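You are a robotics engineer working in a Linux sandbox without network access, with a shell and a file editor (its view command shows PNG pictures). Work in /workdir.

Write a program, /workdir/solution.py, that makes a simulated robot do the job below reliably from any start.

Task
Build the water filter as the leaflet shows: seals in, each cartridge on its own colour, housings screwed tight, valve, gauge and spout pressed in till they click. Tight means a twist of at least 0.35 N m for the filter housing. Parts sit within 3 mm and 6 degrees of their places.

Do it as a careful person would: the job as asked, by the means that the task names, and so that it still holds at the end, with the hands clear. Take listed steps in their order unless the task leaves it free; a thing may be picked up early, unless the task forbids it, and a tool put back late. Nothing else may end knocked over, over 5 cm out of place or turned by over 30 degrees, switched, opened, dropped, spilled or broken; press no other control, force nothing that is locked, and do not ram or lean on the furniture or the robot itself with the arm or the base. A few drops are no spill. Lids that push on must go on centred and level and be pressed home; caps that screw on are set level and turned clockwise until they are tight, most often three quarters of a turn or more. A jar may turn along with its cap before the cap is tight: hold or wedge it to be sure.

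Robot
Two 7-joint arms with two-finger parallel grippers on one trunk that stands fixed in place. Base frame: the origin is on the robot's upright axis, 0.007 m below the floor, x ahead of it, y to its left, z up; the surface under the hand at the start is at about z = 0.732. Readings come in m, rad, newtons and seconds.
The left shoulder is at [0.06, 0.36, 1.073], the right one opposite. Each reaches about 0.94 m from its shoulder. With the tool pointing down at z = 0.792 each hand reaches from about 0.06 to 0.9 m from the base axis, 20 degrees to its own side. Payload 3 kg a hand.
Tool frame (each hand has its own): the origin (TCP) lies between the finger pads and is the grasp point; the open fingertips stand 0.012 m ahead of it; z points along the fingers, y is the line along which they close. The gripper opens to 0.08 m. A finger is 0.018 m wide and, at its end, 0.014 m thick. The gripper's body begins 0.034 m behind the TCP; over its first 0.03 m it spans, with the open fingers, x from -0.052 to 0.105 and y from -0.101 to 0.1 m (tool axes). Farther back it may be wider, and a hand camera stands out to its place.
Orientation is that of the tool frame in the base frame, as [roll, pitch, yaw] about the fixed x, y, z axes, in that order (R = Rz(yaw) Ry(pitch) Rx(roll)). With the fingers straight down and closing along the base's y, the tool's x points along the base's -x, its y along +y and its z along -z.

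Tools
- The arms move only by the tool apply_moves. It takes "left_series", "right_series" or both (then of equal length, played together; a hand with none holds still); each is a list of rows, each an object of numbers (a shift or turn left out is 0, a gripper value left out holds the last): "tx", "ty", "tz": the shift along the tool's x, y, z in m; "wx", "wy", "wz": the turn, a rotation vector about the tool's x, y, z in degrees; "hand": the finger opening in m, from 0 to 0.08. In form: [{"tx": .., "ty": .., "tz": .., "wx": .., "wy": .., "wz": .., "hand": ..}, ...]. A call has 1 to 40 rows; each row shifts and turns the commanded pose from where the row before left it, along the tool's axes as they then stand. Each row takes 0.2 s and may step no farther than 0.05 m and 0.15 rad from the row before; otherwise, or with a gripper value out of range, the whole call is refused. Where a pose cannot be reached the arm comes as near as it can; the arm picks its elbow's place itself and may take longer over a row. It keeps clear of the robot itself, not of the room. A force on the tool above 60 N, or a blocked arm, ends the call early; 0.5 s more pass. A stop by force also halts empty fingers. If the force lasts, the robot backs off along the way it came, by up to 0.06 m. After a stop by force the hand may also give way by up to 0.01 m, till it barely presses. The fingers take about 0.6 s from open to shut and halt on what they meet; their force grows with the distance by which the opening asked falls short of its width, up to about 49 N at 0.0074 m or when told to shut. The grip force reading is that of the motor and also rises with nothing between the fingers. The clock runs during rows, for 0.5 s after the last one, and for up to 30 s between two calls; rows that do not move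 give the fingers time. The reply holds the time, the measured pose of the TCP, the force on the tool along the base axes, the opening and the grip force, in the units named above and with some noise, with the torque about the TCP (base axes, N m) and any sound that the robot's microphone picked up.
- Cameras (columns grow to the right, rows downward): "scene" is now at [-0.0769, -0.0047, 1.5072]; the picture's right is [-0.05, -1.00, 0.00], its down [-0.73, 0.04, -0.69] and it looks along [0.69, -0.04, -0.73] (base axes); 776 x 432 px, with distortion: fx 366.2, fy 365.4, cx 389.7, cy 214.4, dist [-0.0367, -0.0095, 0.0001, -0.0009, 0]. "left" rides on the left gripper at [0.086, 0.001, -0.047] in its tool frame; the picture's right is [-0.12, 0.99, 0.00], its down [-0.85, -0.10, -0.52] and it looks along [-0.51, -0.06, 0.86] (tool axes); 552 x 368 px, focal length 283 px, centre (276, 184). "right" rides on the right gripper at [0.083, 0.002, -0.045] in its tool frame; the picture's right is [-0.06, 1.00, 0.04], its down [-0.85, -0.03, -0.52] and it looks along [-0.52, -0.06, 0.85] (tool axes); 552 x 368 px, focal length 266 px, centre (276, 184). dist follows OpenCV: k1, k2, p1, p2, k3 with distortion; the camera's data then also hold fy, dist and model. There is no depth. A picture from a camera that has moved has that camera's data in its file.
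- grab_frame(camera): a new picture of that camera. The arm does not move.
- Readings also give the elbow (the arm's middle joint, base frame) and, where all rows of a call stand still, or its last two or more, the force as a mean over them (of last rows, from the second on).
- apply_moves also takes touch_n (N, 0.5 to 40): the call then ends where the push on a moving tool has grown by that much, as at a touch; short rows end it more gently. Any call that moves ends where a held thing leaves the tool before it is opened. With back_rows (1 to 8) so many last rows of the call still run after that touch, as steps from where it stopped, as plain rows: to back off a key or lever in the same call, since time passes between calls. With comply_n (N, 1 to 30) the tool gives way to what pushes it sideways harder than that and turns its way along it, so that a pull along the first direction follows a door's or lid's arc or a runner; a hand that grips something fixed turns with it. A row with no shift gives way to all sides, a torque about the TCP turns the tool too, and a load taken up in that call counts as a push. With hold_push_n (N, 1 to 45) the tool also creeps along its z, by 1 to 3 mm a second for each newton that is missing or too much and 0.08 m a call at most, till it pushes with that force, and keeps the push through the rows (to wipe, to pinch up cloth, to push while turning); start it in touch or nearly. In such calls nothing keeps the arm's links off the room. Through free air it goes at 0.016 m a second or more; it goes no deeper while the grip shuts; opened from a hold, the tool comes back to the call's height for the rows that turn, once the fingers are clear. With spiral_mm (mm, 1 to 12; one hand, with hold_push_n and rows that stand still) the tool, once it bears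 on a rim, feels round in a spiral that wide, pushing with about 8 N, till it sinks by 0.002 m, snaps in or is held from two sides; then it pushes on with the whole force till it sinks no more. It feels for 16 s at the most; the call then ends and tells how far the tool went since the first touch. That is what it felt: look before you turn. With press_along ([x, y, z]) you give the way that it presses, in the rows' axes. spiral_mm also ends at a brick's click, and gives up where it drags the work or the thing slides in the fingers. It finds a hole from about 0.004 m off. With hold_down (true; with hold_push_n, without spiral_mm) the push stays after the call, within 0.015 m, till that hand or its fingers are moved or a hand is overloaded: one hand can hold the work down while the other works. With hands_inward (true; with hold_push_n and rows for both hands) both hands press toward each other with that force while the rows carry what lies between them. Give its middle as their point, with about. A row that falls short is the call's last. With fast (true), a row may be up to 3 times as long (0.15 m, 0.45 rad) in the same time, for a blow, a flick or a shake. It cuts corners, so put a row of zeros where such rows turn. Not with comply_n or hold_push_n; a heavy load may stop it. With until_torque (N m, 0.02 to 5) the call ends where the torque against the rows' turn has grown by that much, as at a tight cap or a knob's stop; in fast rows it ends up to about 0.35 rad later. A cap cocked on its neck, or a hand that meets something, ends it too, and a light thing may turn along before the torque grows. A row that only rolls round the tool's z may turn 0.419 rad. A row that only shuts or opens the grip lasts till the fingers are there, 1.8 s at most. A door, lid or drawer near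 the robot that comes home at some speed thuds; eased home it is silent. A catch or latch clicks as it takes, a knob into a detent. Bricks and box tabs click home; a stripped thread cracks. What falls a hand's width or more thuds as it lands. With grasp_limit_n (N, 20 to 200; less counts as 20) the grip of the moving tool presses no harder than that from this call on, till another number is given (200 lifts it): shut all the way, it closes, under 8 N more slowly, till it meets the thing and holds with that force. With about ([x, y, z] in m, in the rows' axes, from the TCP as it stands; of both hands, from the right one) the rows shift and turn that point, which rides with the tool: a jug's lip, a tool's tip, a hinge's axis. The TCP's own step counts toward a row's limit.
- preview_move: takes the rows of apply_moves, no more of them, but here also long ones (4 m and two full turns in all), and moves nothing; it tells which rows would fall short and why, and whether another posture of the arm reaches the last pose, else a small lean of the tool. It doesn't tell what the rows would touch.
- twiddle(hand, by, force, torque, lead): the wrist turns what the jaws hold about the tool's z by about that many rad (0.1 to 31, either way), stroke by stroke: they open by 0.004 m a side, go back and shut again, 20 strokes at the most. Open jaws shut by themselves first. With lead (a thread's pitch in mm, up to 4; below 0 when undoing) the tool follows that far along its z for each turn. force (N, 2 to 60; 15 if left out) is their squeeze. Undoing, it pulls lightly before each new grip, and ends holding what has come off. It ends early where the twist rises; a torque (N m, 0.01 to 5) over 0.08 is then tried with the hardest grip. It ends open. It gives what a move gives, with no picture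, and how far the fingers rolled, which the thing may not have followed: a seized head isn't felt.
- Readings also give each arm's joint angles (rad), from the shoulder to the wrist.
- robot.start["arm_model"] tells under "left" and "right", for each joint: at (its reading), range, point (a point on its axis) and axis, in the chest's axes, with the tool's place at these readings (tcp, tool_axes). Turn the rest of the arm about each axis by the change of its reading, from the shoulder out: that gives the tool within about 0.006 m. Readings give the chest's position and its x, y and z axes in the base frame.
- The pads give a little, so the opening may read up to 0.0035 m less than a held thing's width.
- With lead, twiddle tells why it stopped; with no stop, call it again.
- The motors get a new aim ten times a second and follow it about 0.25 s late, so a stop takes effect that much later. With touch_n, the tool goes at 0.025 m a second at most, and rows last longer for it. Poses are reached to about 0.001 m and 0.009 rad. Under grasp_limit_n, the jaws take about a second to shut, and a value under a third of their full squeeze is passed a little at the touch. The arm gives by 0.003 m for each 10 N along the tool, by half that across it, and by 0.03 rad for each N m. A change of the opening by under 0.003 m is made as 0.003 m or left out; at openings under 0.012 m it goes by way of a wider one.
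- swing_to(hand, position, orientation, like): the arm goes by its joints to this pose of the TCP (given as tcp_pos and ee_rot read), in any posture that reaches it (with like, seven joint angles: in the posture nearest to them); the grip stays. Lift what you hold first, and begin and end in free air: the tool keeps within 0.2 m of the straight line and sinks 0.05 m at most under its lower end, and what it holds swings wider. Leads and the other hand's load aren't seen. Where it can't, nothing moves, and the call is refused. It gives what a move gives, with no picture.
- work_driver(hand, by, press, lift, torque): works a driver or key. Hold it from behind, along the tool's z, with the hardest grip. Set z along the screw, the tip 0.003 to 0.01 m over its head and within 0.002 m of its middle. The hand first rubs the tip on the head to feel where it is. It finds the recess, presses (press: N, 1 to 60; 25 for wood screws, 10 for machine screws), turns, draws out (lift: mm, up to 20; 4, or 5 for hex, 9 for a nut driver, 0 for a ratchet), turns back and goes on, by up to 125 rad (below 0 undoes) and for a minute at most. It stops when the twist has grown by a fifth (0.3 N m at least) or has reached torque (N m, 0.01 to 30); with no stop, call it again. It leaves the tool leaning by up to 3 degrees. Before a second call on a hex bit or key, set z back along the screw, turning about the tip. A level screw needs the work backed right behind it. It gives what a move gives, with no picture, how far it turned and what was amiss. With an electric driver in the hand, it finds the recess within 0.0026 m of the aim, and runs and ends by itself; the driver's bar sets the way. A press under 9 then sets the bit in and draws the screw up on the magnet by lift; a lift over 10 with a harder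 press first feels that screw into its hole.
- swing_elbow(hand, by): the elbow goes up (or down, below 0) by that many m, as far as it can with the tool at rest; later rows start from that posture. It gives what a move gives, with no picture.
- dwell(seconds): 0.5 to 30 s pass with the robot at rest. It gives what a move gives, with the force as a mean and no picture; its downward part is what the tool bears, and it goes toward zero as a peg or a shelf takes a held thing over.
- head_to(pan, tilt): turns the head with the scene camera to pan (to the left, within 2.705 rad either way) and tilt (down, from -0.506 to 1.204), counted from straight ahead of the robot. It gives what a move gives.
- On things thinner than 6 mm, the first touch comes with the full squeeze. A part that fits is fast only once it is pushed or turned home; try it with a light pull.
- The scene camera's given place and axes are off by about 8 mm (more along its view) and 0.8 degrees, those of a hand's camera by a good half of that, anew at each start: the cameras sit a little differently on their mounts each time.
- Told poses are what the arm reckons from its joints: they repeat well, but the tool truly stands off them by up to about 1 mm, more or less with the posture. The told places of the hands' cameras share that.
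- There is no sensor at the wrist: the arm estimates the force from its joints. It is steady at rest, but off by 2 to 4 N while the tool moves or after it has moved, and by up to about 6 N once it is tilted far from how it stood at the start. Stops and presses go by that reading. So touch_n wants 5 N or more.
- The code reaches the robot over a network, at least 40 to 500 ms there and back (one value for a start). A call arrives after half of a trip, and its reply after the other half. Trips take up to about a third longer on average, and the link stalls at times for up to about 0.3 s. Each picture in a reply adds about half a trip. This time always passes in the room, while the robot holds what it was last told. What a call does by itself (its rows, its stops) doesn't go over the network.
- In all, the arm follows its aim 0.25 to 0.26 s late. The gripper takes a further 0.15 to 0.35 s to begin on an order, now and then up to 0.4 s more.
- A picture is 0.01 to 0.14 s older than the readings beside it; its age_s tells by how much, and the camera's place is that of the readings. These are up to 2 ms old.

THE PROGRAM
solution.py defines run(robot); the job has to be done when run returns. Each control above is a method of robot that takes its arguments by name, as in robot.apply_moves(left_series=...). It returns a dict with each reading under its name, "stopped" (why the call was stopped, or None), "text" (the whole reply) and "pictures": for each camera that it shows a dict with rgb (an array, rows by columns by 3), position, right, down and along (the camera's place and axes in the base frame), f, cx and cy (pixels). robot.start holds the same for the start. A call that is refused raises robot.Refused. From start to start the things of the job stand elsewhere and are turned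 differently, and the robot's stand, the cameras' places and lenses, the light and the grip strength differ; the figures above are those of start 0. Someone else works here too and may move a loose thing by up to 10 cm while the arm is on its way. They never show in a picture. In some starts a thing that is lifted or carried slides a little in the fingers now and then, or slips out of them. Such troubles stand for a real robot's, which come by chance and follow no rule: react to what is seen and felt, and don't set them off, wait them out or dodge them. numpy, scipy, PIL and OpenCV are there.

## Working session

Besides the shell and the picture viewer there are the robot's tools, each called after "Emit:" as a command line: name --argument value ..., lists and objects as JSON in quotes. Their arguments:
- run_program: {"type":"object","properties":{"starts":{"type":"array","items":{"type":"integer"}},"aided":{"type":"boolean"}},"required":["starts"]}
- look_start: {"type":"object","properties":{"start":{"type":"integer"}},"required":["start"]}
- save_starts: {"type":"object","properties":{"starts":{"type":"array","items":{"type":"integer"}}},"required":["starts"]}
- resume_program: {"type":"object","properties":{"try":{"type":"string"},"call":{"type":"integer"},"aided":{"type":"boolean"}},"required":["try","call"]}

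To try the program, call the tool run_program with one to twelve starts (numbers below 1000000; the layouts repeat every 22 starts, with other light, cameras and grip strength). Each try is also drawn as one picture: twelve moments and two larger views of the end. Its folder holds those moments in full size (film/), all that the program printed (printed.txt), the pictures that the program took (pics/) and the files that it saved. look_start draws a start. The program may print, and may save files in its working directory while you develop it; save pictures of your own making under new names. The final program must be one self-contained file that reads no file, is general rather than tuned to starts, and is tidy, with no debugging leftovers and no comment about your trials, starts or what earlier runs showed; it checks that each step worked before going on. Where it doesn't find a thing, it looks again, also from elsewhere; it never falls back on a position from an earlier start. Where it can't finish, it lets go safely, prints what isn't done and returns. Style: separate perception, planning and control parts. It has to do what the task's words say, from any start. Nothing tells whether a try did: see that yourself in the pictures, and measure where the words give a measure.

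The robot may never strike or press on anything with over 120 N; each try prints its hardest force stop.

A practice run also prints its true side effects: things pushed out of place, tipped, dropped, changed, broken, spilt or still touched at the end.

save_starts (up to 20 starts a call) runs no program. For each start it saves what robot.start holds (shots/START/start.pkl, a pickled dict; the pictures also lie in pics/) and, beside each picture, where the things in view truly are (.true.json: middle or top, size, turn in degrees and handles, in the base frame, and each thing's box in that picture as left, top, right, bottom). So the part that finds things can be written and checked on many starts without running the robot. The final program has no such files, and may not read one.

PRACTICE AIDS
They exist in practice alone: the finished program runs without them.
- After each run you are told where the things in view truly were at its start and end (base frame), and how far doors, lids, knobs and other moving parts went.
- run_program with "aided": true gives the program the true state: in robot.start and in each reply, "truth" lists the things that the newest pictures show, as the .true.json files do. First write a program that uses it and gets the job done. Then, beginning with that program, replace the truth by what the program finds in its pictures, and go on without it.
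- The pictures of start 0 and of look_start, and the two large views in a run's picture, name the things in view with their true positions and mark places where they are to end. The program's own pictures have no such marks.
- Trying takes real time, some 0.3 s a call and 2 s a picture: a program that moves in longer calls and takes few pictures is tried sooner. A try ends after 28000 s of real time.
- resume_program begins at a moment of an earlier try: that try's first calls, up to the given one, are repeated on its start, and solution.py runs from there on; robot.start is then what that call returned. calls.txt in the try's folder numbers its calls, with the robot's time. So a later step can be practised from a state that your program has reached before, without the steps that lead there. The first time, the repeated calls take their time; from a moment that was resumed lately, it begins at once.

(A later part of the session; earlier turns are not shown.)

```bash
cd /workdir && ls && wc -l src/*.py && ls dev runs 2>/dev/null | head -100
```

```text
data
dev
pics
runs
shots
solution.py
src
start0
   323 src/a_geom.py
   127 src/b_models.py
   246 src/c_things.py
    64 src/f_world.py
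   326 src/g_views.py
   172 src/h_search.py
   227 src/m_planning.py
   180 src/n_moves.py
   153 src/t_rig.py
   285 src/u_scout.py
   335 src/v_skills.py
  2438 total
dev:
__pycache__
a.png
b.png
build.py
c0.py
c1.py
c2.py
c3.py
c4.py
c5.py
c6.py
c7.py
cams0.pkl
ed.py
fake.py
hooks.py
kin0.py
l0.py
layouts.py
lg.py
load.py
m0.png
m1.png
m2.png
m2.py
m3.png
m_base.py
m_hand.py
m_parts.py
meas.py
mont.py
o.txt
o1.txt
o2.txt
p1.py
p2.py
p3.py
p4.py
pp.py
q1.py
q2.py
q3.py
q4.py
q5.py
replay.py
show.py
show_survey.py
st11.pkl
st18.pkl
st18b.pkl
survey.pkl
t_ik.py
t_k.py
t_route.py
t_s.py
vis.py
worlds.py
x_dither.py
x_keep.py
x_rec.py
x_short.py
x_survey.py
x_twist.py
xlib.py

runs:
002_start1
004_start0
005_start0
006_start11
007_start18
008_start18
009_start18
010_start18
011_start18
012_start18
013_start18
015_start0
015_start7
016_start19
016_start7
017_start0
017_start1
017_start10
017_start2
017_start3
017_start4
017_start5
017_start6
017_start8
017_start9
018_start11
018_start12
018_start13
018_start14
018_start15
018_start16
018_start17
018_start18
```

```bash
cd /workdir && cat src/t_rig.py src/u_scout.py
```

```text
# ======================================================================================
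# Control
# ======================================================================================

ROW_SHIFT, ROW_TURN, ROW_ROLL, CALL_ROWS = 0.045, 0.14, 0.41, 40
GIVE = 0.15 * MM
FEEL, BUMP = 8.0, 12.0
EMPTY = 1.5 * MM


class Refusal(Failure):
    """The robot would not do what it was told."""


def plain(values):
    return [float(value) for value in values]


def row(shift=(0, 0, 0), turn=(0, 0, 0)):
    return dict(zip(("tx", "ty", "tz", "wx", "wy", "wz"), plain([*shift, *np.degrees(turn)])))


def rows_between(start, end, step=ROW_SHIFT):
    distance, angle = gap(start, end)
    poses = blend(start, end, np.linspace(0, 1, int(max(distance / step, angle / ROW_TURN)) + 2))
    return [row(place(move), rotvec(move[:3, :3])) for move in inverse(poses[:-1]) @ poses[1:]]


class Rig:
    """The robot's controls in terms of poses; keeps the limbs up to date with every reply."""

    def __init__(self, robot):
        self.robot, self.clicks = robot, 0
        self.limbs = {hand: Limb(Arm(robot.start, hand), None, None, 0.0) for hand in HANDS}
        self.note(robot.start)
        self.aims = {hand: limb.tool for hand, limb in self.limbs.items()}

    def note(self, reply):
        self.reply = reply
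        self.clicks += any("heard" in line and ("snap" in line or "click" in line) for line in reply["text"].lower().splitlines())
        for hand, limb in self.limbs.items():
            limb.joints, limb.opening = np.array(reply[f"{hand}_joint angles"]), reply[f"{hand}_width"]
            limb.put(pose(reply[f"{hand}_tcp_pos"], Rotation.from_euler("xyz", reply[f"{hand}_ee_rot"]).as_matrix()))

    def force(self, hand):
        return np.array(self.reply[f"{hand}_contact_force"])

    def call(self, name, **arguments):
        try:
            self.note(getattr(self.robot, name)(**arguments))
        except self.robot.Refused as refusal:
            raise Refusal(f"{name} was refused: {refusal}") from None
        for hand, limb in self.limbs.items():
            if limb.load and (limb.opening < EMPTY or "left the tool" in str(self.reply["stopped"])):
                lost, limb.load, limb.opening, self.aims[hand] = limb.load, None, 0.0, limb.tool
                raise Failure(f"the {lost.kind.name} slipped out of the fingers")
        return self.reply["stopped"]

    def swing(self, hand, joints, tool=None, splits=4):
        """Goes to a posture by the joints, in pieces short enough for the tool to keep to the planned way."""
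        limb = self.limbs[hand]
        tool = limb.arm.tool(joints) if tool is None else tool
        way = place(limb.arm.tool(limb.joints + np.linspace(0, 1, 9)[:, None] * (joints - limb.joints)))
        bulge = norm(np.cross(way - way[0], unit(way[-1] - way[0]))).max()
        if bulge < 0.12 and way[:, 2].min() > min(way[0, 2], way[-1, 2]) - 0.03 and self.try_swing(hand, joints, tool):
            self.aims[hand] = limb.tool if self.reply["stopped"] else tool
        elif not splits:
            self.line(hand, tool)
        else:
            self.swing(hand, (limb.joints + joints) / 2, None, splits - 1)
            self.swing(hand, joints, tool, splits - 1)
        if self.reply["stopped"]:
            raise Failure(f"the {hand} arm was stopped on its way: {self.reply['stopped']}")

    def try_swing(self, hand, joints, tool):
        try:
            self.call("swing_to", hand=hand, position=plain(place(tool)), like=plain(joints),
                      orientation=plain(Rotation.from_matrix(tool[:3, :3]).as_euler("xyz")))
        except Refusal:
            return False
        return True

    def play(self, hand, rows, **options):
        """Runs rows and tells why they were stopped, if they were."""
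        for first in range(0, len(rows), CALL_ROWS):
            if self.call("apply_moves", **{f"{hand}_series": rows[first:first + CALL_ROWS]}, **options):
                break
        return self.reply["stopped"]

    def line(self, hand, *goals, step=ROW_SHIFT, **options):
        """Moves the tool straight from pose to pose and tells why it was stopped, if it was."""
        rows = [piece for start, end in zip((self.aims[hand], *goals), goals) for piece in rows_between(start, end, step)]
        stopped = self.play(hand, rows, **options)
        self.aims[hand] = self.limbs[hand].tool if stopped else goals[-1]
        return stopped

    def feel(self, hand, goal, force=FEEL, step=ROW_SHIFT):
        """Moves the tool straight to a pose or till it touches something. A touch counts once it comes twice at one place."""
        for _ in range(5):
            before = self.limbs[hand].tool
            if not self.line(hand, goal, step=step, touch_n=force):
                return False
            if gap(before, self.limbs[hand].tool)[0] < 1.5 * MM:
                break
        return True

    def aim_for(self, hand, goal):
        """The aim that brings the tool to a nearby pose, given the little by which it now misses its aim."""
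        return goal @ inverse(self.limbs[hand].tool) @ self.aims[hand]

    def feel_for_hole(self, hand, width):
        limb = self.limbs[hand]
        self.play(hand, [{}] * 3, hold_push_n=8, spiral_mm=width / MM, press_along=plain(-limb.tool[2, :3]))
        self.aims[hand] = limb.tool

    def bear_down(self, hand, force):
        """Presses with a tool that points down and is held where it is."""
        aim = self.aims[hand]
        self.line(hand, raised(aim, self.limbs[hand].tool[2, 3] - aim[2, 3] - 3.3 * GIVE * force))

    def press(self, hand, goal, force):
        """Aims a tool that points down as far below a pose as the arm gives under the force."""
        self.line(hand, raised(goal, -2.3 * GIVE * force), step=3 * MM)

    def press_till_click(self, hand):
        """Presses a gripped part straight down, harder step by step and yielding sideways; tells whether it clicked."""
        limb, start, idle, clicks = self.limbs[hand], self.aims[hand], self.force(hand), self.clicks
        origin, slant = place(limb.tool), -EZ
        for depth in np.arange(4, 40, 2.5) * MM:
            if self.line(hand, shifted(start, depth * slant)) or self.clicks > clicks or norm(self.force(hand)) > 50:
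                break
            slant = slant + (GIVE * (self.force(hand) - idle) + origin - place(limb.tool)) * (1, 1, 0) / depth
        self.line(hand, raised(start, limb.tool[2, 3] - origin[2]))
        return self.clicks > clicks

    def roll(self, hand, angle, step=ROW_ROLL, **options):
        """Rolls the tool about its own axis; tells how far it got and why it was stopped, if it was."""
        limb, count = self.limbs[hand], int(abs(angle) / step) + 1
        tool, wrist = limb.tool, limb.joints[6]
        stopped = self.play(hand, [row(turn=angle / count * EZ)] * count, **options)
        about_right = np.sign(angle) * abs(limb.joints[6] - wrist)
        rolled = about_right + wrap(angle_about(tool[:3, 2], tool[:3, 0], limb.tool[:3, 0]) - about_right)
        self.aims[hand] = limb.tool if stopped else self.aims[hand] @ turned(EZ, angle)
        return rolled, stopped

    def grip(self, hand, opening, **options):
        self.play(hand, [{"hand": float(np.clip(opening, 0, MAX_OPENING))}], **options)
        return self.limbs[hand].opening

    def picture(self, camera):
        return self.robot.grab_frame(camera=camera)["pictures"][camera]


class Mover:
    """Takes the arms through free space."""

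    def __init__(self, rig, planner):
        self.rig, self.planner = rig, planner

    def follow(self, hand, joints, tool=None):
        route = self.planner.route(hand, joints)
        for index, posture in enumerate(route or (), 1):
            self.rig.swing(hand, posture, tool if index == len(route) else None)
        return route is not None

    def park(self, hand):
        limb, rest = self.rig.limbs[hand], self.planner.rest_posture(hand)
        return limb.arm.travel(limb.joints, rest) < 0.05 or self.follow(hand, rest)

    def go(self, hand, joints, tool, then=()):
        """Goes to a posture. The other arm makes way, also for the postures that come then."""
        limbs = self.rig.limbs
        crowded = ball_gap(limbs[hand].balls(np.vstack([joints, *then])), limbs[other(hand)].balls()).min() < 0.012
        if crowded or not self.follow(hand, joints, tool):
            if not (self.park(other(hand)) and self.follow(hand, joints, tool)):
                raise Failure(f"the {hand} arm finds no way")


NOMINAL_TABLE = 0.73
WHOLE_TABLE, WORK_AREA = ((0.22, -0.95), (1.2, 0.95)), ((0.25, -0.72), (1.05, 0.65))
STOCK = {BLOCK: 1, SEAL: 3, REST: 1, HOUSING: 3, **dict.fromkeys(CARTRIDGES.values(), 1), VALVE: 1, GAUGE: 1, SPOUT: 1}
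SLIDES = np.array([np.eye(4), *pose(9 * MM * np.array([EX, -EX, EZ, -EZ, 2 * EZ])), *turned(EY, np.array(both_ways(12, 24)) * DEG)])


def in_hand(limb):
    return Unknown(limb.load, (5, 1, 5), (3, 8, 3), limb.tool)


class Scout:
    """Takes pictures with the hands' cameras and keeps the world in step with them."""

    def __init__(self, rig, tactician, mover):
        self.rig, self.tactician, self.mover = rig, tactician, mover
        self.planner, self.world = tactician.planner, tactician.world
        self.cameras = {hand: Camera(inverse(limb.tool) @ camera_pose(rig.robot.start["pictures"][hand]))
                        for hand, limb in rig.limbs.items()}

    def view(self, hand):
        limb, camera, picture = self.rig.limbs[hand], self.cameras[hand], self.rig.picture(hand)
        limb.put(camera_pose(picture) @ inverse(camera.mount))
        bare = replace(self.rig.limbs[other(hand)], load=None)
        return View(picture, camera, np.vstack([carried(limb.tool, finger_balls(limb.opening)), bare.balls()]))

    def post(self, hand, points, **wishes):
        """Brings a hand's camera to where it sees the points; tells whether that could be done."""
        stop = self.planner.viewpoint(hand, points, self.cameras[hand].mount, **wishes)
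        return stop is not None and self.mover.follow(hand, stop.joints[0], stop.tools[0])

    def eye(self, hand):
        return self.rig.limbs[hand].tool @ self.cameras[hand].mount

    def survey(self, scatter=0.0):
        """Views from above that cover the table."""
        views = []
        for hand, side in zip(HANDS, (1, -1)):
            self.mover.park(other(hand))
            for x, y in ((0.55, 0.62), (0.45, 0.36), (0.8, 0.36), (0.8, 0.1), (0.45, 0.1)):
                point = (x, side * y - 0.04, self.world.table) + scatter * heading(self.planner.random.uniform(-np.pi, np.pi))
                if self.post(hand, [point], distance=0.43, elevation=85 * DEG):
                    views.append(self.view(hand))
        return views

    def circle(self, hand, points, distance, elevations):
        """Views of some points from several sides, with the camera turned several ways."""
        views, sides, rights = [], [], []
        self.mover.park(other(hand))
        for elevation in elevations:
            if self.post(hand, points, distance=distance, elevation=elevation * DEG, unlike=sides, unrolled=rights):
                views.append(self.view(hand))
                sides.append(place(self.eye(hand)) - np.mean(points, axis=0))
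                rights.append(self.eye(hand)[:3, 0])
        return views

    def circle_base(self):
        points = apply(self.world.base.pose, list(SOCKETS.values())) + COLLAR_TOP * EZ
        return [view for hand in HANDS[::-1] for view in self.circle(hand, points, 0.23, (35, 45, 75))]

    def circle_spot(self, spot, distance):
        hand = min(HANDS, key=lambda hand: norm(self.rig.limbs[hand].arm.shoulder - spot))
        return self.circle(hand, [np.minimum(spot, (9, 9, self.world.table + 0.07))], distance, (85, 55, 55))

    def calibrate(self, views, height, *reaches):
        """Finds how the cameras truly sit on the hands, by the base, whose height is in doubt by so much."""
        base, told = self.world.base, [Unknown(camera, 4, 0.4) for camera in self.cameras.values()]
        for reach in reaches:
            fit([on_table(base, 15, 8, height, base.kind.wobble), *told], views, self.world.things, reach * MM)
        level, base.pose = base.pose[2, 3], raised(base.pose, self.world.table - base.pose[2, 3])
        self.world.set_table(level)
        return [View(view.picture, view.camera, view.balls) for view in views]

    def find_base(self, views):
        """Finds the base, and with it the table's height and how the cameras sit; tells whether it was found."""
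        world, results = self.world, []
        world.things, level = [], world.table
        for _, base in Search(views, world, *WORK_AREA).candidates(BASE, [0])[:4]:
            world.things, world.table = [base], level
            for camera in self.cameras.values():
                camera.pose = np.eye(4)
            fit([on_table(base, 30, height=12)], views, [], 25 * MM)
            self.calibrate(views, 12, 15, 5)
            results.append((credit(base, views, []), base, [camera.pose for camera in self.cameras.values()]))
        trust, base, poses = max(results, key=lambda result: result[0], default=(0, None, None))
        if trust > DOUBTFUL:
            world.things, world.table = [base], base.pose[2, 3]
            for camera, frame in zip(self.cameras.values(), poses):
                camera.pose = frame
        return trust > DOUBTFUL

    def feel_table(self):
        """Finds the table's exact height by a light touch with the fingertips."""
        rig, world, hold = self.rig, self.world, self.tactician.probe()
        if hold:
            rig.grip(hold.hand, hold.grasp.opening)
            self.mover.go(hold.hand, hold.joints[0], hold.tools[0], hold.joints)
            rig.line(hold.hand, raised(hold.tools[1], 12 * MM), touch_n=BUMP)
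            if rig.feel(hold.hand, raised(hold.tools[1], -14 * MM), step=1.2 * MM):
                rig.bear_down(hold.hand, 5)
                error = rig.limbs[hold.hand].tool[2, 3] - hold.tools[1][2, 3]
                world.set_table(world.table + error * (abs(error) < 7 * MM))
            rig.line(hold.hand, hold.tools[0])

    def take_stock(self):
        """Finds everything on the table."""
        world, views = self.world, []
        for hand, tool in self.rig.aims.items():
            if tool[2, 3] < world.table + 0.35:
                self.rig.line(hand, raised(tool, world.table + 0.36 - tool[2, 3]))
        for scatter in (0, 0.08, 0.12):
            world.things, world.table = [Thing(UNSEEN, pose(NOMINAL_TABLE * EZ))], NOMINAL_TABLE
            views += self.survey(scatter)
            for camera in self.cameras.values():
                camera.grey = table_colour([view for view in views if view.camera is camera], world.table)
            if self.find_base(views):
                break
        else:
            raise Failure("the base is not to be seen")
        self.find_missing(self.calibrate(views, 12, 3))
        world.mark_extent()
        views = self.calibrate(self.circle_base() + views, 12, 6, 3)
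        self.feel_table()
        views, world.things = self.calibrate(views, 0.01, 3, 2), [world.base]
        self.find_missing(views)
        world.mark_extent()

    def review(self, spot, seat):
        """Finds everything anew, with a closer look at one spot; gives the part that sits in the seat, if one does."""
        world = self.world
        mouth = place(seat.frame(world.base, seat.mouth))
        close = self.circle_spot(mouth, 0.28)
        views = close + (self.circle_spot(spot, 0.33) if norm((spot - mouth)[:2]) > 0.1 else []) + self.survey(scatter=0.05)
        base, world.things = world.base, []
        self.find_again(base, views, 0.2)
        world.things = [base, *world.mounted]
        world.follow_base()
        self.refresh(base, views)
        self.find_missing(views)
        trust, part = Search(close, world, *WORK_AREA).in_seat(seat)
        loose = [thing for thing in world.all_of(seat.kind) if thing not in world.mounted]
        complete = len(world.all_of(seat.kind)) == STOCK[seat.kind]
        rival = min(loose, key=lambda thing: credit(thing, views, world.things)) if complete else None
        if trust < (credit(rival, views, world.things) if rival else DOUBTFUL):
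            return None
        world.things = [thing for thing in world.things if thing is not rival] + [part]
        world.mount(part)
        return part

    def find_again(self, thing, views, reach):
        """Looks round the place where a thing was and moves it to where it is; tells whether it was found."""
        search = Search(views, self.world, thing.middle - reach, thing.middle + reach)
        trust, found = search.best([(1, replace(thing))], tilt=3 * thing.kind.wobble)
        trust, found = max((1.2 * trust, found), search.find(thing.kind), key=lambda result: result[0])
        if trust > DOUBTFUL:
            thing.pose = found.pose
        return trust > DOUBTFUL

    def relocate(self, thing):
        """Finds a small loose thing anew from close by."""
        views = self.circle_spot(thing.middle, 0.18 + thing.kind.reach)
        self.world.things.remove(thing)
        if not self.find_again(thing, views, 0.11):
            raise Failure(f"the {thing.kind.name} is not where it was")
        self.world.things.append(thing)

    def find_missing(self, views):
        world = self.world
        self.find_leaflets(views, 1)
        for kind, count in STOCK.items():
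            for _ in range(count - len(world.all_of(kind))):
                search = Search(views, world, *WORK_AREA)
                trust, thing = search.find(kind)
                if kind is SPOUT and world.all_of(BLOCK):
                    holes = world.all_of(BLOCK)[0].pose @ turned(EZ, circle(2)) @ SPOUT_IN_BLOCK
                    trust, thing = search.best([(1, Thing(SPOUT, frame)) for frame in holes], tilt=3)
                if trust > DOUBTFUL:
                    world.things.append(thing)
        self.find_leaflets(views, 2)
        world.clutter = Search(views, world, *WHOLE_TABLE).clutter()

    def find_leaflets(self, views, count):
        while len(self.world.all_of(LEAFLET)) < count:
            trust, leaflet = Search(views, self.world, *WHOLE_TABLE).find(LEAFLET)
            if trust < 0.28:
                break
            self.world.things.append(leaflet)

    def refresh(self, thing, views, height=1.0):
        """Brings the pose of a thing that lies on the table or sits on the base up to date."""
        world = self.world
        if thing in world.mounted:
            self.refresh(world.base, views)
            fit([on_table(thing, 1, 15, height, 2)], views, world.things, 4 * MM)
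            world.mount(thing)
        else:
            fit_resting(thing, views, world.things, 8 * MM)
            world.follow_base()
        if credit(thing, views, world.things) < UNLIKELY:
            raise Failure(f"the {thing.kind.name} is not where it was")

    def base_turn(self, hand, seat, most):
        """Finds how far the base has been turned clockwise about a seat, by the given angle at most."""
        world, views, before = self.world, [self.view(hand)], self.world.base.pose

        def try_out(frame):
            world.base.pose = frame
            world.follow_base()
            return support(world.base, views, world.things)

        angles = np.arange(0, max(most, 0) + 2 * DEG, 1.5 * DEG)
        try_out(max(before @ pose(seat.spot) @ turned(EZ, -angles) @ pose(-seat.spot), key=try_out))
        self.refresh(world.base, views)
        return angle_about(EZ, world.base.pose[:3, 0], before[:3, 0])

    def watch(self, hold, seat):
        """Brings the free hand's camera to where it sees a part enter its seat; tells whether that could be done."""
        points = place(seat.frame(self.world.base, seat.mouth)) + mm(2, 14)[:, None] * EZ
        own_view = place(hold.tools[1] @ self.cameras[hold.hand].mount) - points[0]
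        return self.post(other(hold.hand), points, elevation=28 * DEG, work=hold.joints, unlike=[own_view, hold.tools[1][:3, 0]])

    def measure_load(self, hand, watched):
        """Measures how a hand holds its load, which may have slid, and where the base stands against it."""
        limb, world = self.rig.limbs[hand], self.world
        views = [self.view(camera) for camera in [other(hand)] * watched + [hand]]
        load, found = limb.load, []
        for frame in limb.tool @ SLIDES @ inverse(limb.grasp.frame):
            load.pose = frame
            fit([in_hand(limb)], views, world.things, 5 * MM)
            trust = support(load, views, world.things) * (0.4 + likeness(load, views, world.things))
            found.append((trust * (0.85 if found else 1), load.pose))
        trust, load.pose = max(found, key=lambda result: result[0])
        if trust < UNLIKELY:
            raise Failure(f"the {load.kind.name} is not to be seen in the fingers")
        unknowns = [in_hand(limb), on_table(world.base, 5, 3, 1.5, 0.01)]
        if watched:
            views[0].camera = replace(views[0].camera)
            unknowns.append(Unknown(views[0].camera, 0.8, 0.1))
        self.refresh(world.base, views)
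        fit(unknowns, views, world.things, 3 * MM)
        load.pose, world.base.pose = raised(np.array([load.pose, world.base.pose]), world.table - world.base.pose[2, 3])
        world.follow_base()
        limb.grasp = replace(limb.grasp, frame=inverse(load.pose) @ limb.tool)
        return views

    def inspect(self, part):
        """Measures from two sides how a part sits on the base."""
        hand = min(HANDS, key=lambda hand: norm(place(self.rig.limbs[hand].tool) - part.middle))
        views = [self.view(hand)]
        top = apply(part.pose, part.kind.corners.max(0) * EZ)
        if self.post(hand, [top], distance=0.16, elevation=80 * DEG, unlike=[place(self.eye(hand)) - top]):
            views.append(self.view(hand))
        self.refresh(part, views, height=5)
        if part.kind is GAUGE:
            turn = dial_turn(part, views)
            if turn is None:
                raise Failure("the gauge's needle is not to be seen")
            part.pose = part.pose @ turned(EZ, turn)
            self.world.mount(part)
```

```bash
cd /workdir && cat src/v_skills.py
```

```text
PRESS_GRASP = replace(FINGERTIPS, frame=raised(FINGERTIPS.frame, 4 * MM))
CAP_GRASPS = [grasp for grasp in HOUSING.grasps if grasp.tilt < DEG]
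STROKE, FREE_TURN = 4.3, 11.0
SNUG, TIGHT = 0.45, 0.7
HANDLE = next(seat for seat in SEATS if seat.kind is HOUSING)
TRIALS = 5


class Handler:
    """Takes, moves and leaves things."""

    def __init__(self, robot):
        self.rig, self.world = Rig(robot), World(NOMINAL_TABLE)
        self.planner = Planner(self.world, self.rig.limbs)
        self.tactician, self.mover = Tactician(self.planner), Mover(self.rig, self.planner)
        self.scout = Scout(self.rig, self.tactician, self.mover)

    def come_to(self, thing, hold, opening):
        """Brings the open hand before a thing and looks at it; gives the hold's poses for where it truly is."""
        self.rig.grip(hold.hand, opening)
        self.mover.go(hold.hand, hold.joints[0], hold.tools[0], hold.joints)
        expected = thing.pose
        self.scout.refresh(thing, [self.scout.view(hold.hand)])
        return thing.pose @ inverse(expected) @ hold.tools

    def close_on(self, thing, hold, tool):
        rig, hand = self.rig, hold.hand
        rig.limbs[hand].grasp = hold.grasp
        if rig.line(hand, backed(tool, 0.04), tool, touch_n=FEEL):
            rig.feel(hand, tool)
        if gap(rig.limbs[hand].tool, tool)[0] > 4 * MM:
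            raise Failure(f"the fingers met something on their way to the {thing.kind.name}")
        if not -4 * MM < rig.grip(hand, 0) - hold.grasp.width < 3 * MM:
            raise Failure(f"the {thing.kind.name} is not properly between the fingers")

    def let_go(self, hand):
        limb = self.rig.limbs[hand]
        opening = max(limb.grasp.release, limb.opening + 6 * MM)
        limb.load = limb.grasp = None
        if limb.opening > EMPTY:
            self.rig.grip(hand, opening)
        self.rig.line(hand, backed(limb.tool, APPROACH))

    def take(self, thing, hold):
        tools = self.come_to(thing, hold, hold.grasp.opening)
        self.close_on(thing, hold, tools[1])
        self.rig.limbs[hold.hand].load = thing
        if self.rig.line(hold.hand, tools[2], step=0.015):
            raise Failure(f"the {thing.kind.name} did not come along")

    def set_down(self, hold):
        self.mover.go(hold.hand, hold.joints[2], hold.tools[2], hold.joints)
        self.rig.feel(hold.hand, raised(hold.tools[1], 8 * MM), BUMP)
        self.rig.feel(hold.hand, raised(hold.tools[1], -1 * MM), step=2 * MM)
        self.let_go(hold.hand)

    def free_hands(self):
        """Lets go of what is gripped where it stands, and sets down what is carried."""
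        for hand, limb in self.rig.limbs.items():
            if limb.load:
                height = limb.load.kind.lowest(limb.load.pose) - self.world.table
                self.rig.line(hand, raised(limb.tool, np.clip(0.15 - height, 0, 0.11)), step=0.02)
                hold = self.tactician.detour(limb.load, [limb.grasp], only(hand), 0.0)
                if hold:
                    self.set_down(hold)
                else:
                    self.rig.feel(hand, raised(limb.tool, -height - 0.11))
            if limb.grasp:
                self.let_go(hand)

    def draw_base(self, handle, wrists, easy, most):
        """Draws the base nearer if the work on it lies too far out; tells whether it did."""
        hold = self.tactician.drag(handle, wrists, easy, most)
        if hold:
            base, limb = self.world.base, self.rig.limbs[hold.hand]
            tools = self.come_to(base, hold, hold.grasp.release)
            self.close_on(handle, hold, tools[1])
            start = limb.tool
            self.rig.line(hold.hand, *raised(tools[1:-1], 4 * MM), tools[-2], step=8 * MM)
            end = limb.tool @ inverse(start) @ base.pose
            base.pose = flat_pose(*place(end)[:2], self.world.table, bearing(end[:3, 0]))
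            self.world.follow_base()
            self.let_go(hold.hand)
            self.scout.refresh(base, self.scout.circle_base())
        return bool(hold)


class Builder(Handler):
    """Puts the filter together."""

    def __init__(self, robot):
        super().__init__(robot)
        self.parts, self.done, self.screwed, self.clicked = {}, [], set(), set()
        self.latest, self.loosened = None, False

    def choose(self, seat, reluctance):
        """A loose part for a seat, the hold to take it in, and the hold to set it down in if it has to be taken anew."""
        loose = [thing for thing in self.world.all_of(seat.kind) if thing not in self.world.mounted]
        if seat.kind is HOUSING:
            loose.sort(key=lambda thing: -self.tactician.taking(thing).costs.min())
        for thing in loose:
            self.latest = thing
            if seat.kind in FITTINGS:
                self.scout.relocate(thing)
            hold, detour = self.tactician.pick(thing, seat, reluctance)
            if hold:
                return thing, hold, detour
        raise Failure(f"no {seat.kind.name} can be {'taken' if loose else 'seen'}")

    def fetch(self, seat):
        """Gets a part into a hand that can set it into the seat, and gives that hand."""
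        for detours in range(4):
            thing, hold, detour = self.choose(seat, DETOUR * detours)
            self.take(thing, hold)
            if not detour:
                return hold.hand
            self.set_down(detour)
        raise Failure(f"the {seat.kind.name} cannot be got into a useful hold")

    def bring_over(self, hand, seat):
        """Carries a part over its seat; gives its turn about the seat's axis, and whether the other hand watches."""
        limb = self.rig.limbs[hand]
        for _ in range(3):
            hold = self.tactician.seating(limb.load, seat, [limb.grasp]).best(only(hand))
            if not hold:
                break
            spin = inverse(seat.frame(self.world.base, seat.loose)) @ hold.frame
            self.mover.go(hand, hold.joints[2], hold.tools[2], hold.joints)
            watched = self.scout.watch(hold, seat)
            self.scout.measure_load(hand, watched)
            shift, turn = gap(hold.grasp.frame, limb.grasp.frame)
            if shift < 5 * MM and turn < 8 * DEG:
                return spin, watched
        raise Failure(f"the {seat.kind.name} has slid too far in the fingers")

    def line_up(self, hand, seat, spin, watched):
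        """Brings a part's foot straight over the mouth of its seat."""
        limb, base = self.rig.limbs[hand], self.world.base
        for _ in range(4):
            heights = (max(self.height(limb.load), seat.mouth + 5 * MM), seat.mouth + 5 * MM)
            aims = [self.rig.aim_for(hand, seat.frame(base, height) @ spin @ limb.grasp.frame) for height in heights]
            if self.rig.line(hand, *aims, touch_n=BUMP) and self.rig.feel(hand, aims[1], BUMP):
                raise Failure(f"the {seat.kind.name} met something on its way down")
            self.scout.measure_load(hand, watched)
            miss = inverse(seat.frame(base, heights[1]) @ spin) @ limb.load.pose
            if norm(miss[:2, 3]) < 1 * MM and angle_between(miss[:3, 2], EZ) < 2 * DEG:
                break

    def height(self, part):
        return part.pose[2, 3] - self.world.base.pose[2, 3]

    def finger_room(self, hand):
        """How far a hand may sink before its fingers come close to the collars."""
        limb = self.rig.limbs[hand]
        balls = carried(limb.tool, finger_balls(limb.opening))
        return (balls[:, 2] - balls[:, 3]).min() - self.world.table - COLLAR_TOP - 2 * MM

    def set_in(self, hand, seat):
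        """Sets the part that a hand holds loosely into its seat."""
        rig, part = self.rig, self.rig.limbs[hand].load
        spin, watched = self.bring_over(hand, seat)
        depth = seat.loose + (3 * MM if seat.kind in FITTINGS else -2 * MM)
        enough = seat.mouth + 4 * MM if seat.kind is SEAL else (seat.mouth + seat.loose) / 2
        for _ in range(3):
            self.line_up(hand, seat, spin, watched)
            above = rig.aims[hand]
            rig.feel(hand, raised(above, max(depth - self.height(part), -self.finger_room(hand))), step=1.5 * MM)
            if self.height(part) > enough and seat.kind is not SEAL:
                rig.feel_for_hole(hand, 3 * MM)
            if self.height(part) < enough:
                self.parts[seat] = part
                rig.limbs[hand].load = None
                self.world.mount(part)
                return self.let_go(hand)
            rig.line(hand, above)
            self.scout.measure_load(hand, watched)
        raise Failure(f"the {seat.name} does not go in")

    def put_home(self, part, seat, height):
        part.pose = seat.frame(self.world.base, height) @ turned(EZ, -self.twist(part))
        self.world.mount(part)

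    def twist(self, part):
        """The turn that would bring a part in line with the base."""
        return angle_about(EZ, part.pose[:3, 0], self.world.base.pose[:3, 0])

    def check_seated(self, part, seat):
        self.put_home(part, seat, seat.home)
        self.scout.inspect(part)
        if self.height(part) - seat.home > 3.5 * MM or angle_between(part.pose[:3, 2], EZ) > 4 * DEG:
            raise Failure(f"the {seat.name} does not sit properly")
        self.put_home(part, seat, seat.home)

    def press_seal(self, seal, seat):
        """Pushes a seal down with both fingertips, crosswise by turns, till they have met the floor twice running."""
        top, floored = seat.mouth + 3 * MM, 0
        self.put_home(seal, seat, top)
        hold, _ = self.tactician.stroke(seal, np.pi / 2, [PRESS_GRASP])
        tools = self.come_to(self.world.base, hold, PRESS_GRASP.opening)[1:-1]
        limb = self.rig.limbs[hold.hand]
        for way, force in zip([tools[:1]] + [tools, tools[::-1]] * 3, (20, 20, 25, 30, 36, 42, 42)):
            self.rig.line(hold.hand, *way)
            bottom = raised(way[-1], seat.home - top)
            self.rig.press(hold.hand, bottom, force)
            floored = floored + 1 if limb.tool[2, 3] < bottom[2, 3] + 2 * MM else 0
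            if floored == 2:
                break
        self.rig.line(hold.hand, way[-1], backed(way[-1], APPROACH))
        if floored < 2:
            raise Failure("the seal does not go down")

    def tighten(self, hand, seat, room):
        """Turns a gripped housing on slowly, bearing down on it so that the base stays put.

        It is tight once the twist has stopped it twice running, or once the base turns along even so.
        Tells whether that came about within the room that the wrist has.
        """
        snug = False
        while room > 0.1:
            self.rig.bear_down(hand, 18)
            angle, step, torque = (0.2, 0.025, TIGHT) if snug else (0.6, 0.05, SNUG)
            rolled, stopped = self.rig.roll(hand, min(room, angle), step, until_torque=torque)
            if self.scout.base_turn(hand, seat, rolled) > 4 * DEG or stopped and snug:
                return True
            room, snug = room - max(rolled, step), stopped
        return False

    def screw(self, housing, seat):
        """Turns a housing down its thread, stroke by stroke, till it is tight."""
        rig = self.rig
        self.put_home(housing, seat, np.clip(self.height(housing), seat.home, seat.loose))
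        hold, stroke = self.tactician.stroke(housing, -STROKE, CAP_GRASPS)
        hand, stroke = hold.hand, -stroke
        start = self.come_to(self.world.base, hold, hold.grasp.release)[1]
        self.close_on(housing, hold, start)
        free = FREE_TURN * (seat not in self.screwed)
        self.screwed.add(seat)
        for _ in range(int(2 * FREE_TURN / stroke) + 2):
            if free > 0.1:
                rig.bear_down(hand, 6)
                rolled, stopped = rig.roll(hand, free / np.ceil(free / stroke), until_torque=TIGHT)
                free = 0.0 if stopped else free - rolled
            elif self.tighten(hand, seat, stroke):
                return self.let_go(hand)
            rig.grip(hand, hold.grasp.release)
            level = max(rig.limbs[hand].tool[2, 3], (seat.frame(self.world.base, seat.home) @ hold.grasp.frame)[2, 3])
            rolled = (angle_about(-EZ, start[:3, 0], rig.aims[hand][:3, 0]) + 1) % (2 * np.pi) - 1
            rig.line(hand, raised(start, level - start[2, 3]) @ turned(EZ, rolled))
            rig.roll(hand, -rolled)
            rig.grip(hand, 0)
        raise Failure("the housing does not come tight")

    def press_fitting(self, part, seat):
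        """Turns a fitting in its port, stroke by stroke, till it faces as in the leaflet, and presses it home."""
        for _ in range(12):
            self.scout.inspect(part)
            self.put_home(part, seat, seat.loose)
            twist = self.twist(part)
            hold, angle = self.tactician.stroke(part, twist, part.kind.grasps)
            tools = self.come_to(self.world.base, hold, hold.grasp.release)
            self.close_on(part, hold, tools[1])
            self.rig.line(hold.hand, *tools[2:-1])
            part.pose = part.pose @ turned(EZ, angle)
            self.world.mount(part)
            if abs(twist) < 8 * DEG and angle == twist:
                if not self.rig.press_till_click(hold.hand):
                    raise Failure(f"the {seat.name} did not click")
                self.clicked.add(seat)
                return self.let_go(hold.hand)
            self.let_go(hold.hand)
        raise Failure(f"the {seat.name} cannot be turned the right way")

    def make_reachable(self, seat):
        """Draws the base nearer where the work lies too far out: by a collar at first, later by the middle housing."""
        if seat is SEATS[0]:
            self.draw_base(self.world.base, SOCKET_WRISTS, 0.77, 0.795)
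        elif seat.kind is VALVE:
            self.loosened |= self.draw_base(self.parts[HANDLE], PORT_WRISTS, 0.73, 0.78)
            if self.loosened:
                self.screw(self.parts[HANDLE], HANDLE)
                self.loosened = False

    def fill(self, seat):
        if seat not in self.parts:
            self.make_reachable(seat)
            self.set_in(self.fetch(seat), seat)
        part = self.parts[seat]
        if seat.kind is SEAL:
            self.press_seal(part, seat)
        elif seat.kind is HOUSING:
            self.screw(part, seat)
        elif seat.kind in FITTINGS and seat not in self.clicked:
            self.press_fitting(part, seat)
        self.check_seated(part, seat)

    def recover(self, seat):
        self.free_hands()
        self.world.mounted.pop(self.parts.pop(seat, None), None)
        part = self.scout.review((self.latest or self.world.base).middle, seat)
        if part:
            self.parts[seat] = part

    def attempt(self, seat):
        for trial in range(TRIALS):
            try:
                if trial:
                    self.recover(seat)
                return self.fill(seat)
            except Failure as failure:
                print(f"{seat.name}: {failure}")
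        raise Failure(f"the {seat.name} could not be fitted")

    def build(self):
        self.scout.take_stock()
        for seat in SEATS:
            self.attempt(seat)
            self.done.append(seat)

    def withdraw(self):
        self.free_hands()
        for hand in HANDS * 2:
            self.mover.park(hand)


def run(robot):
    builder = Builder(robot)
    for step in (builder.build, builder.withdraw):
        try:
            step()
        except Failure as failure:
            print(f"Stopped: {failure}.")
    undone = [seat.name for seat in SEATS if seat not in builder.done]
    print(f"Not done: {', '.join(undone)}." if undone else "The water filter is built.")
```

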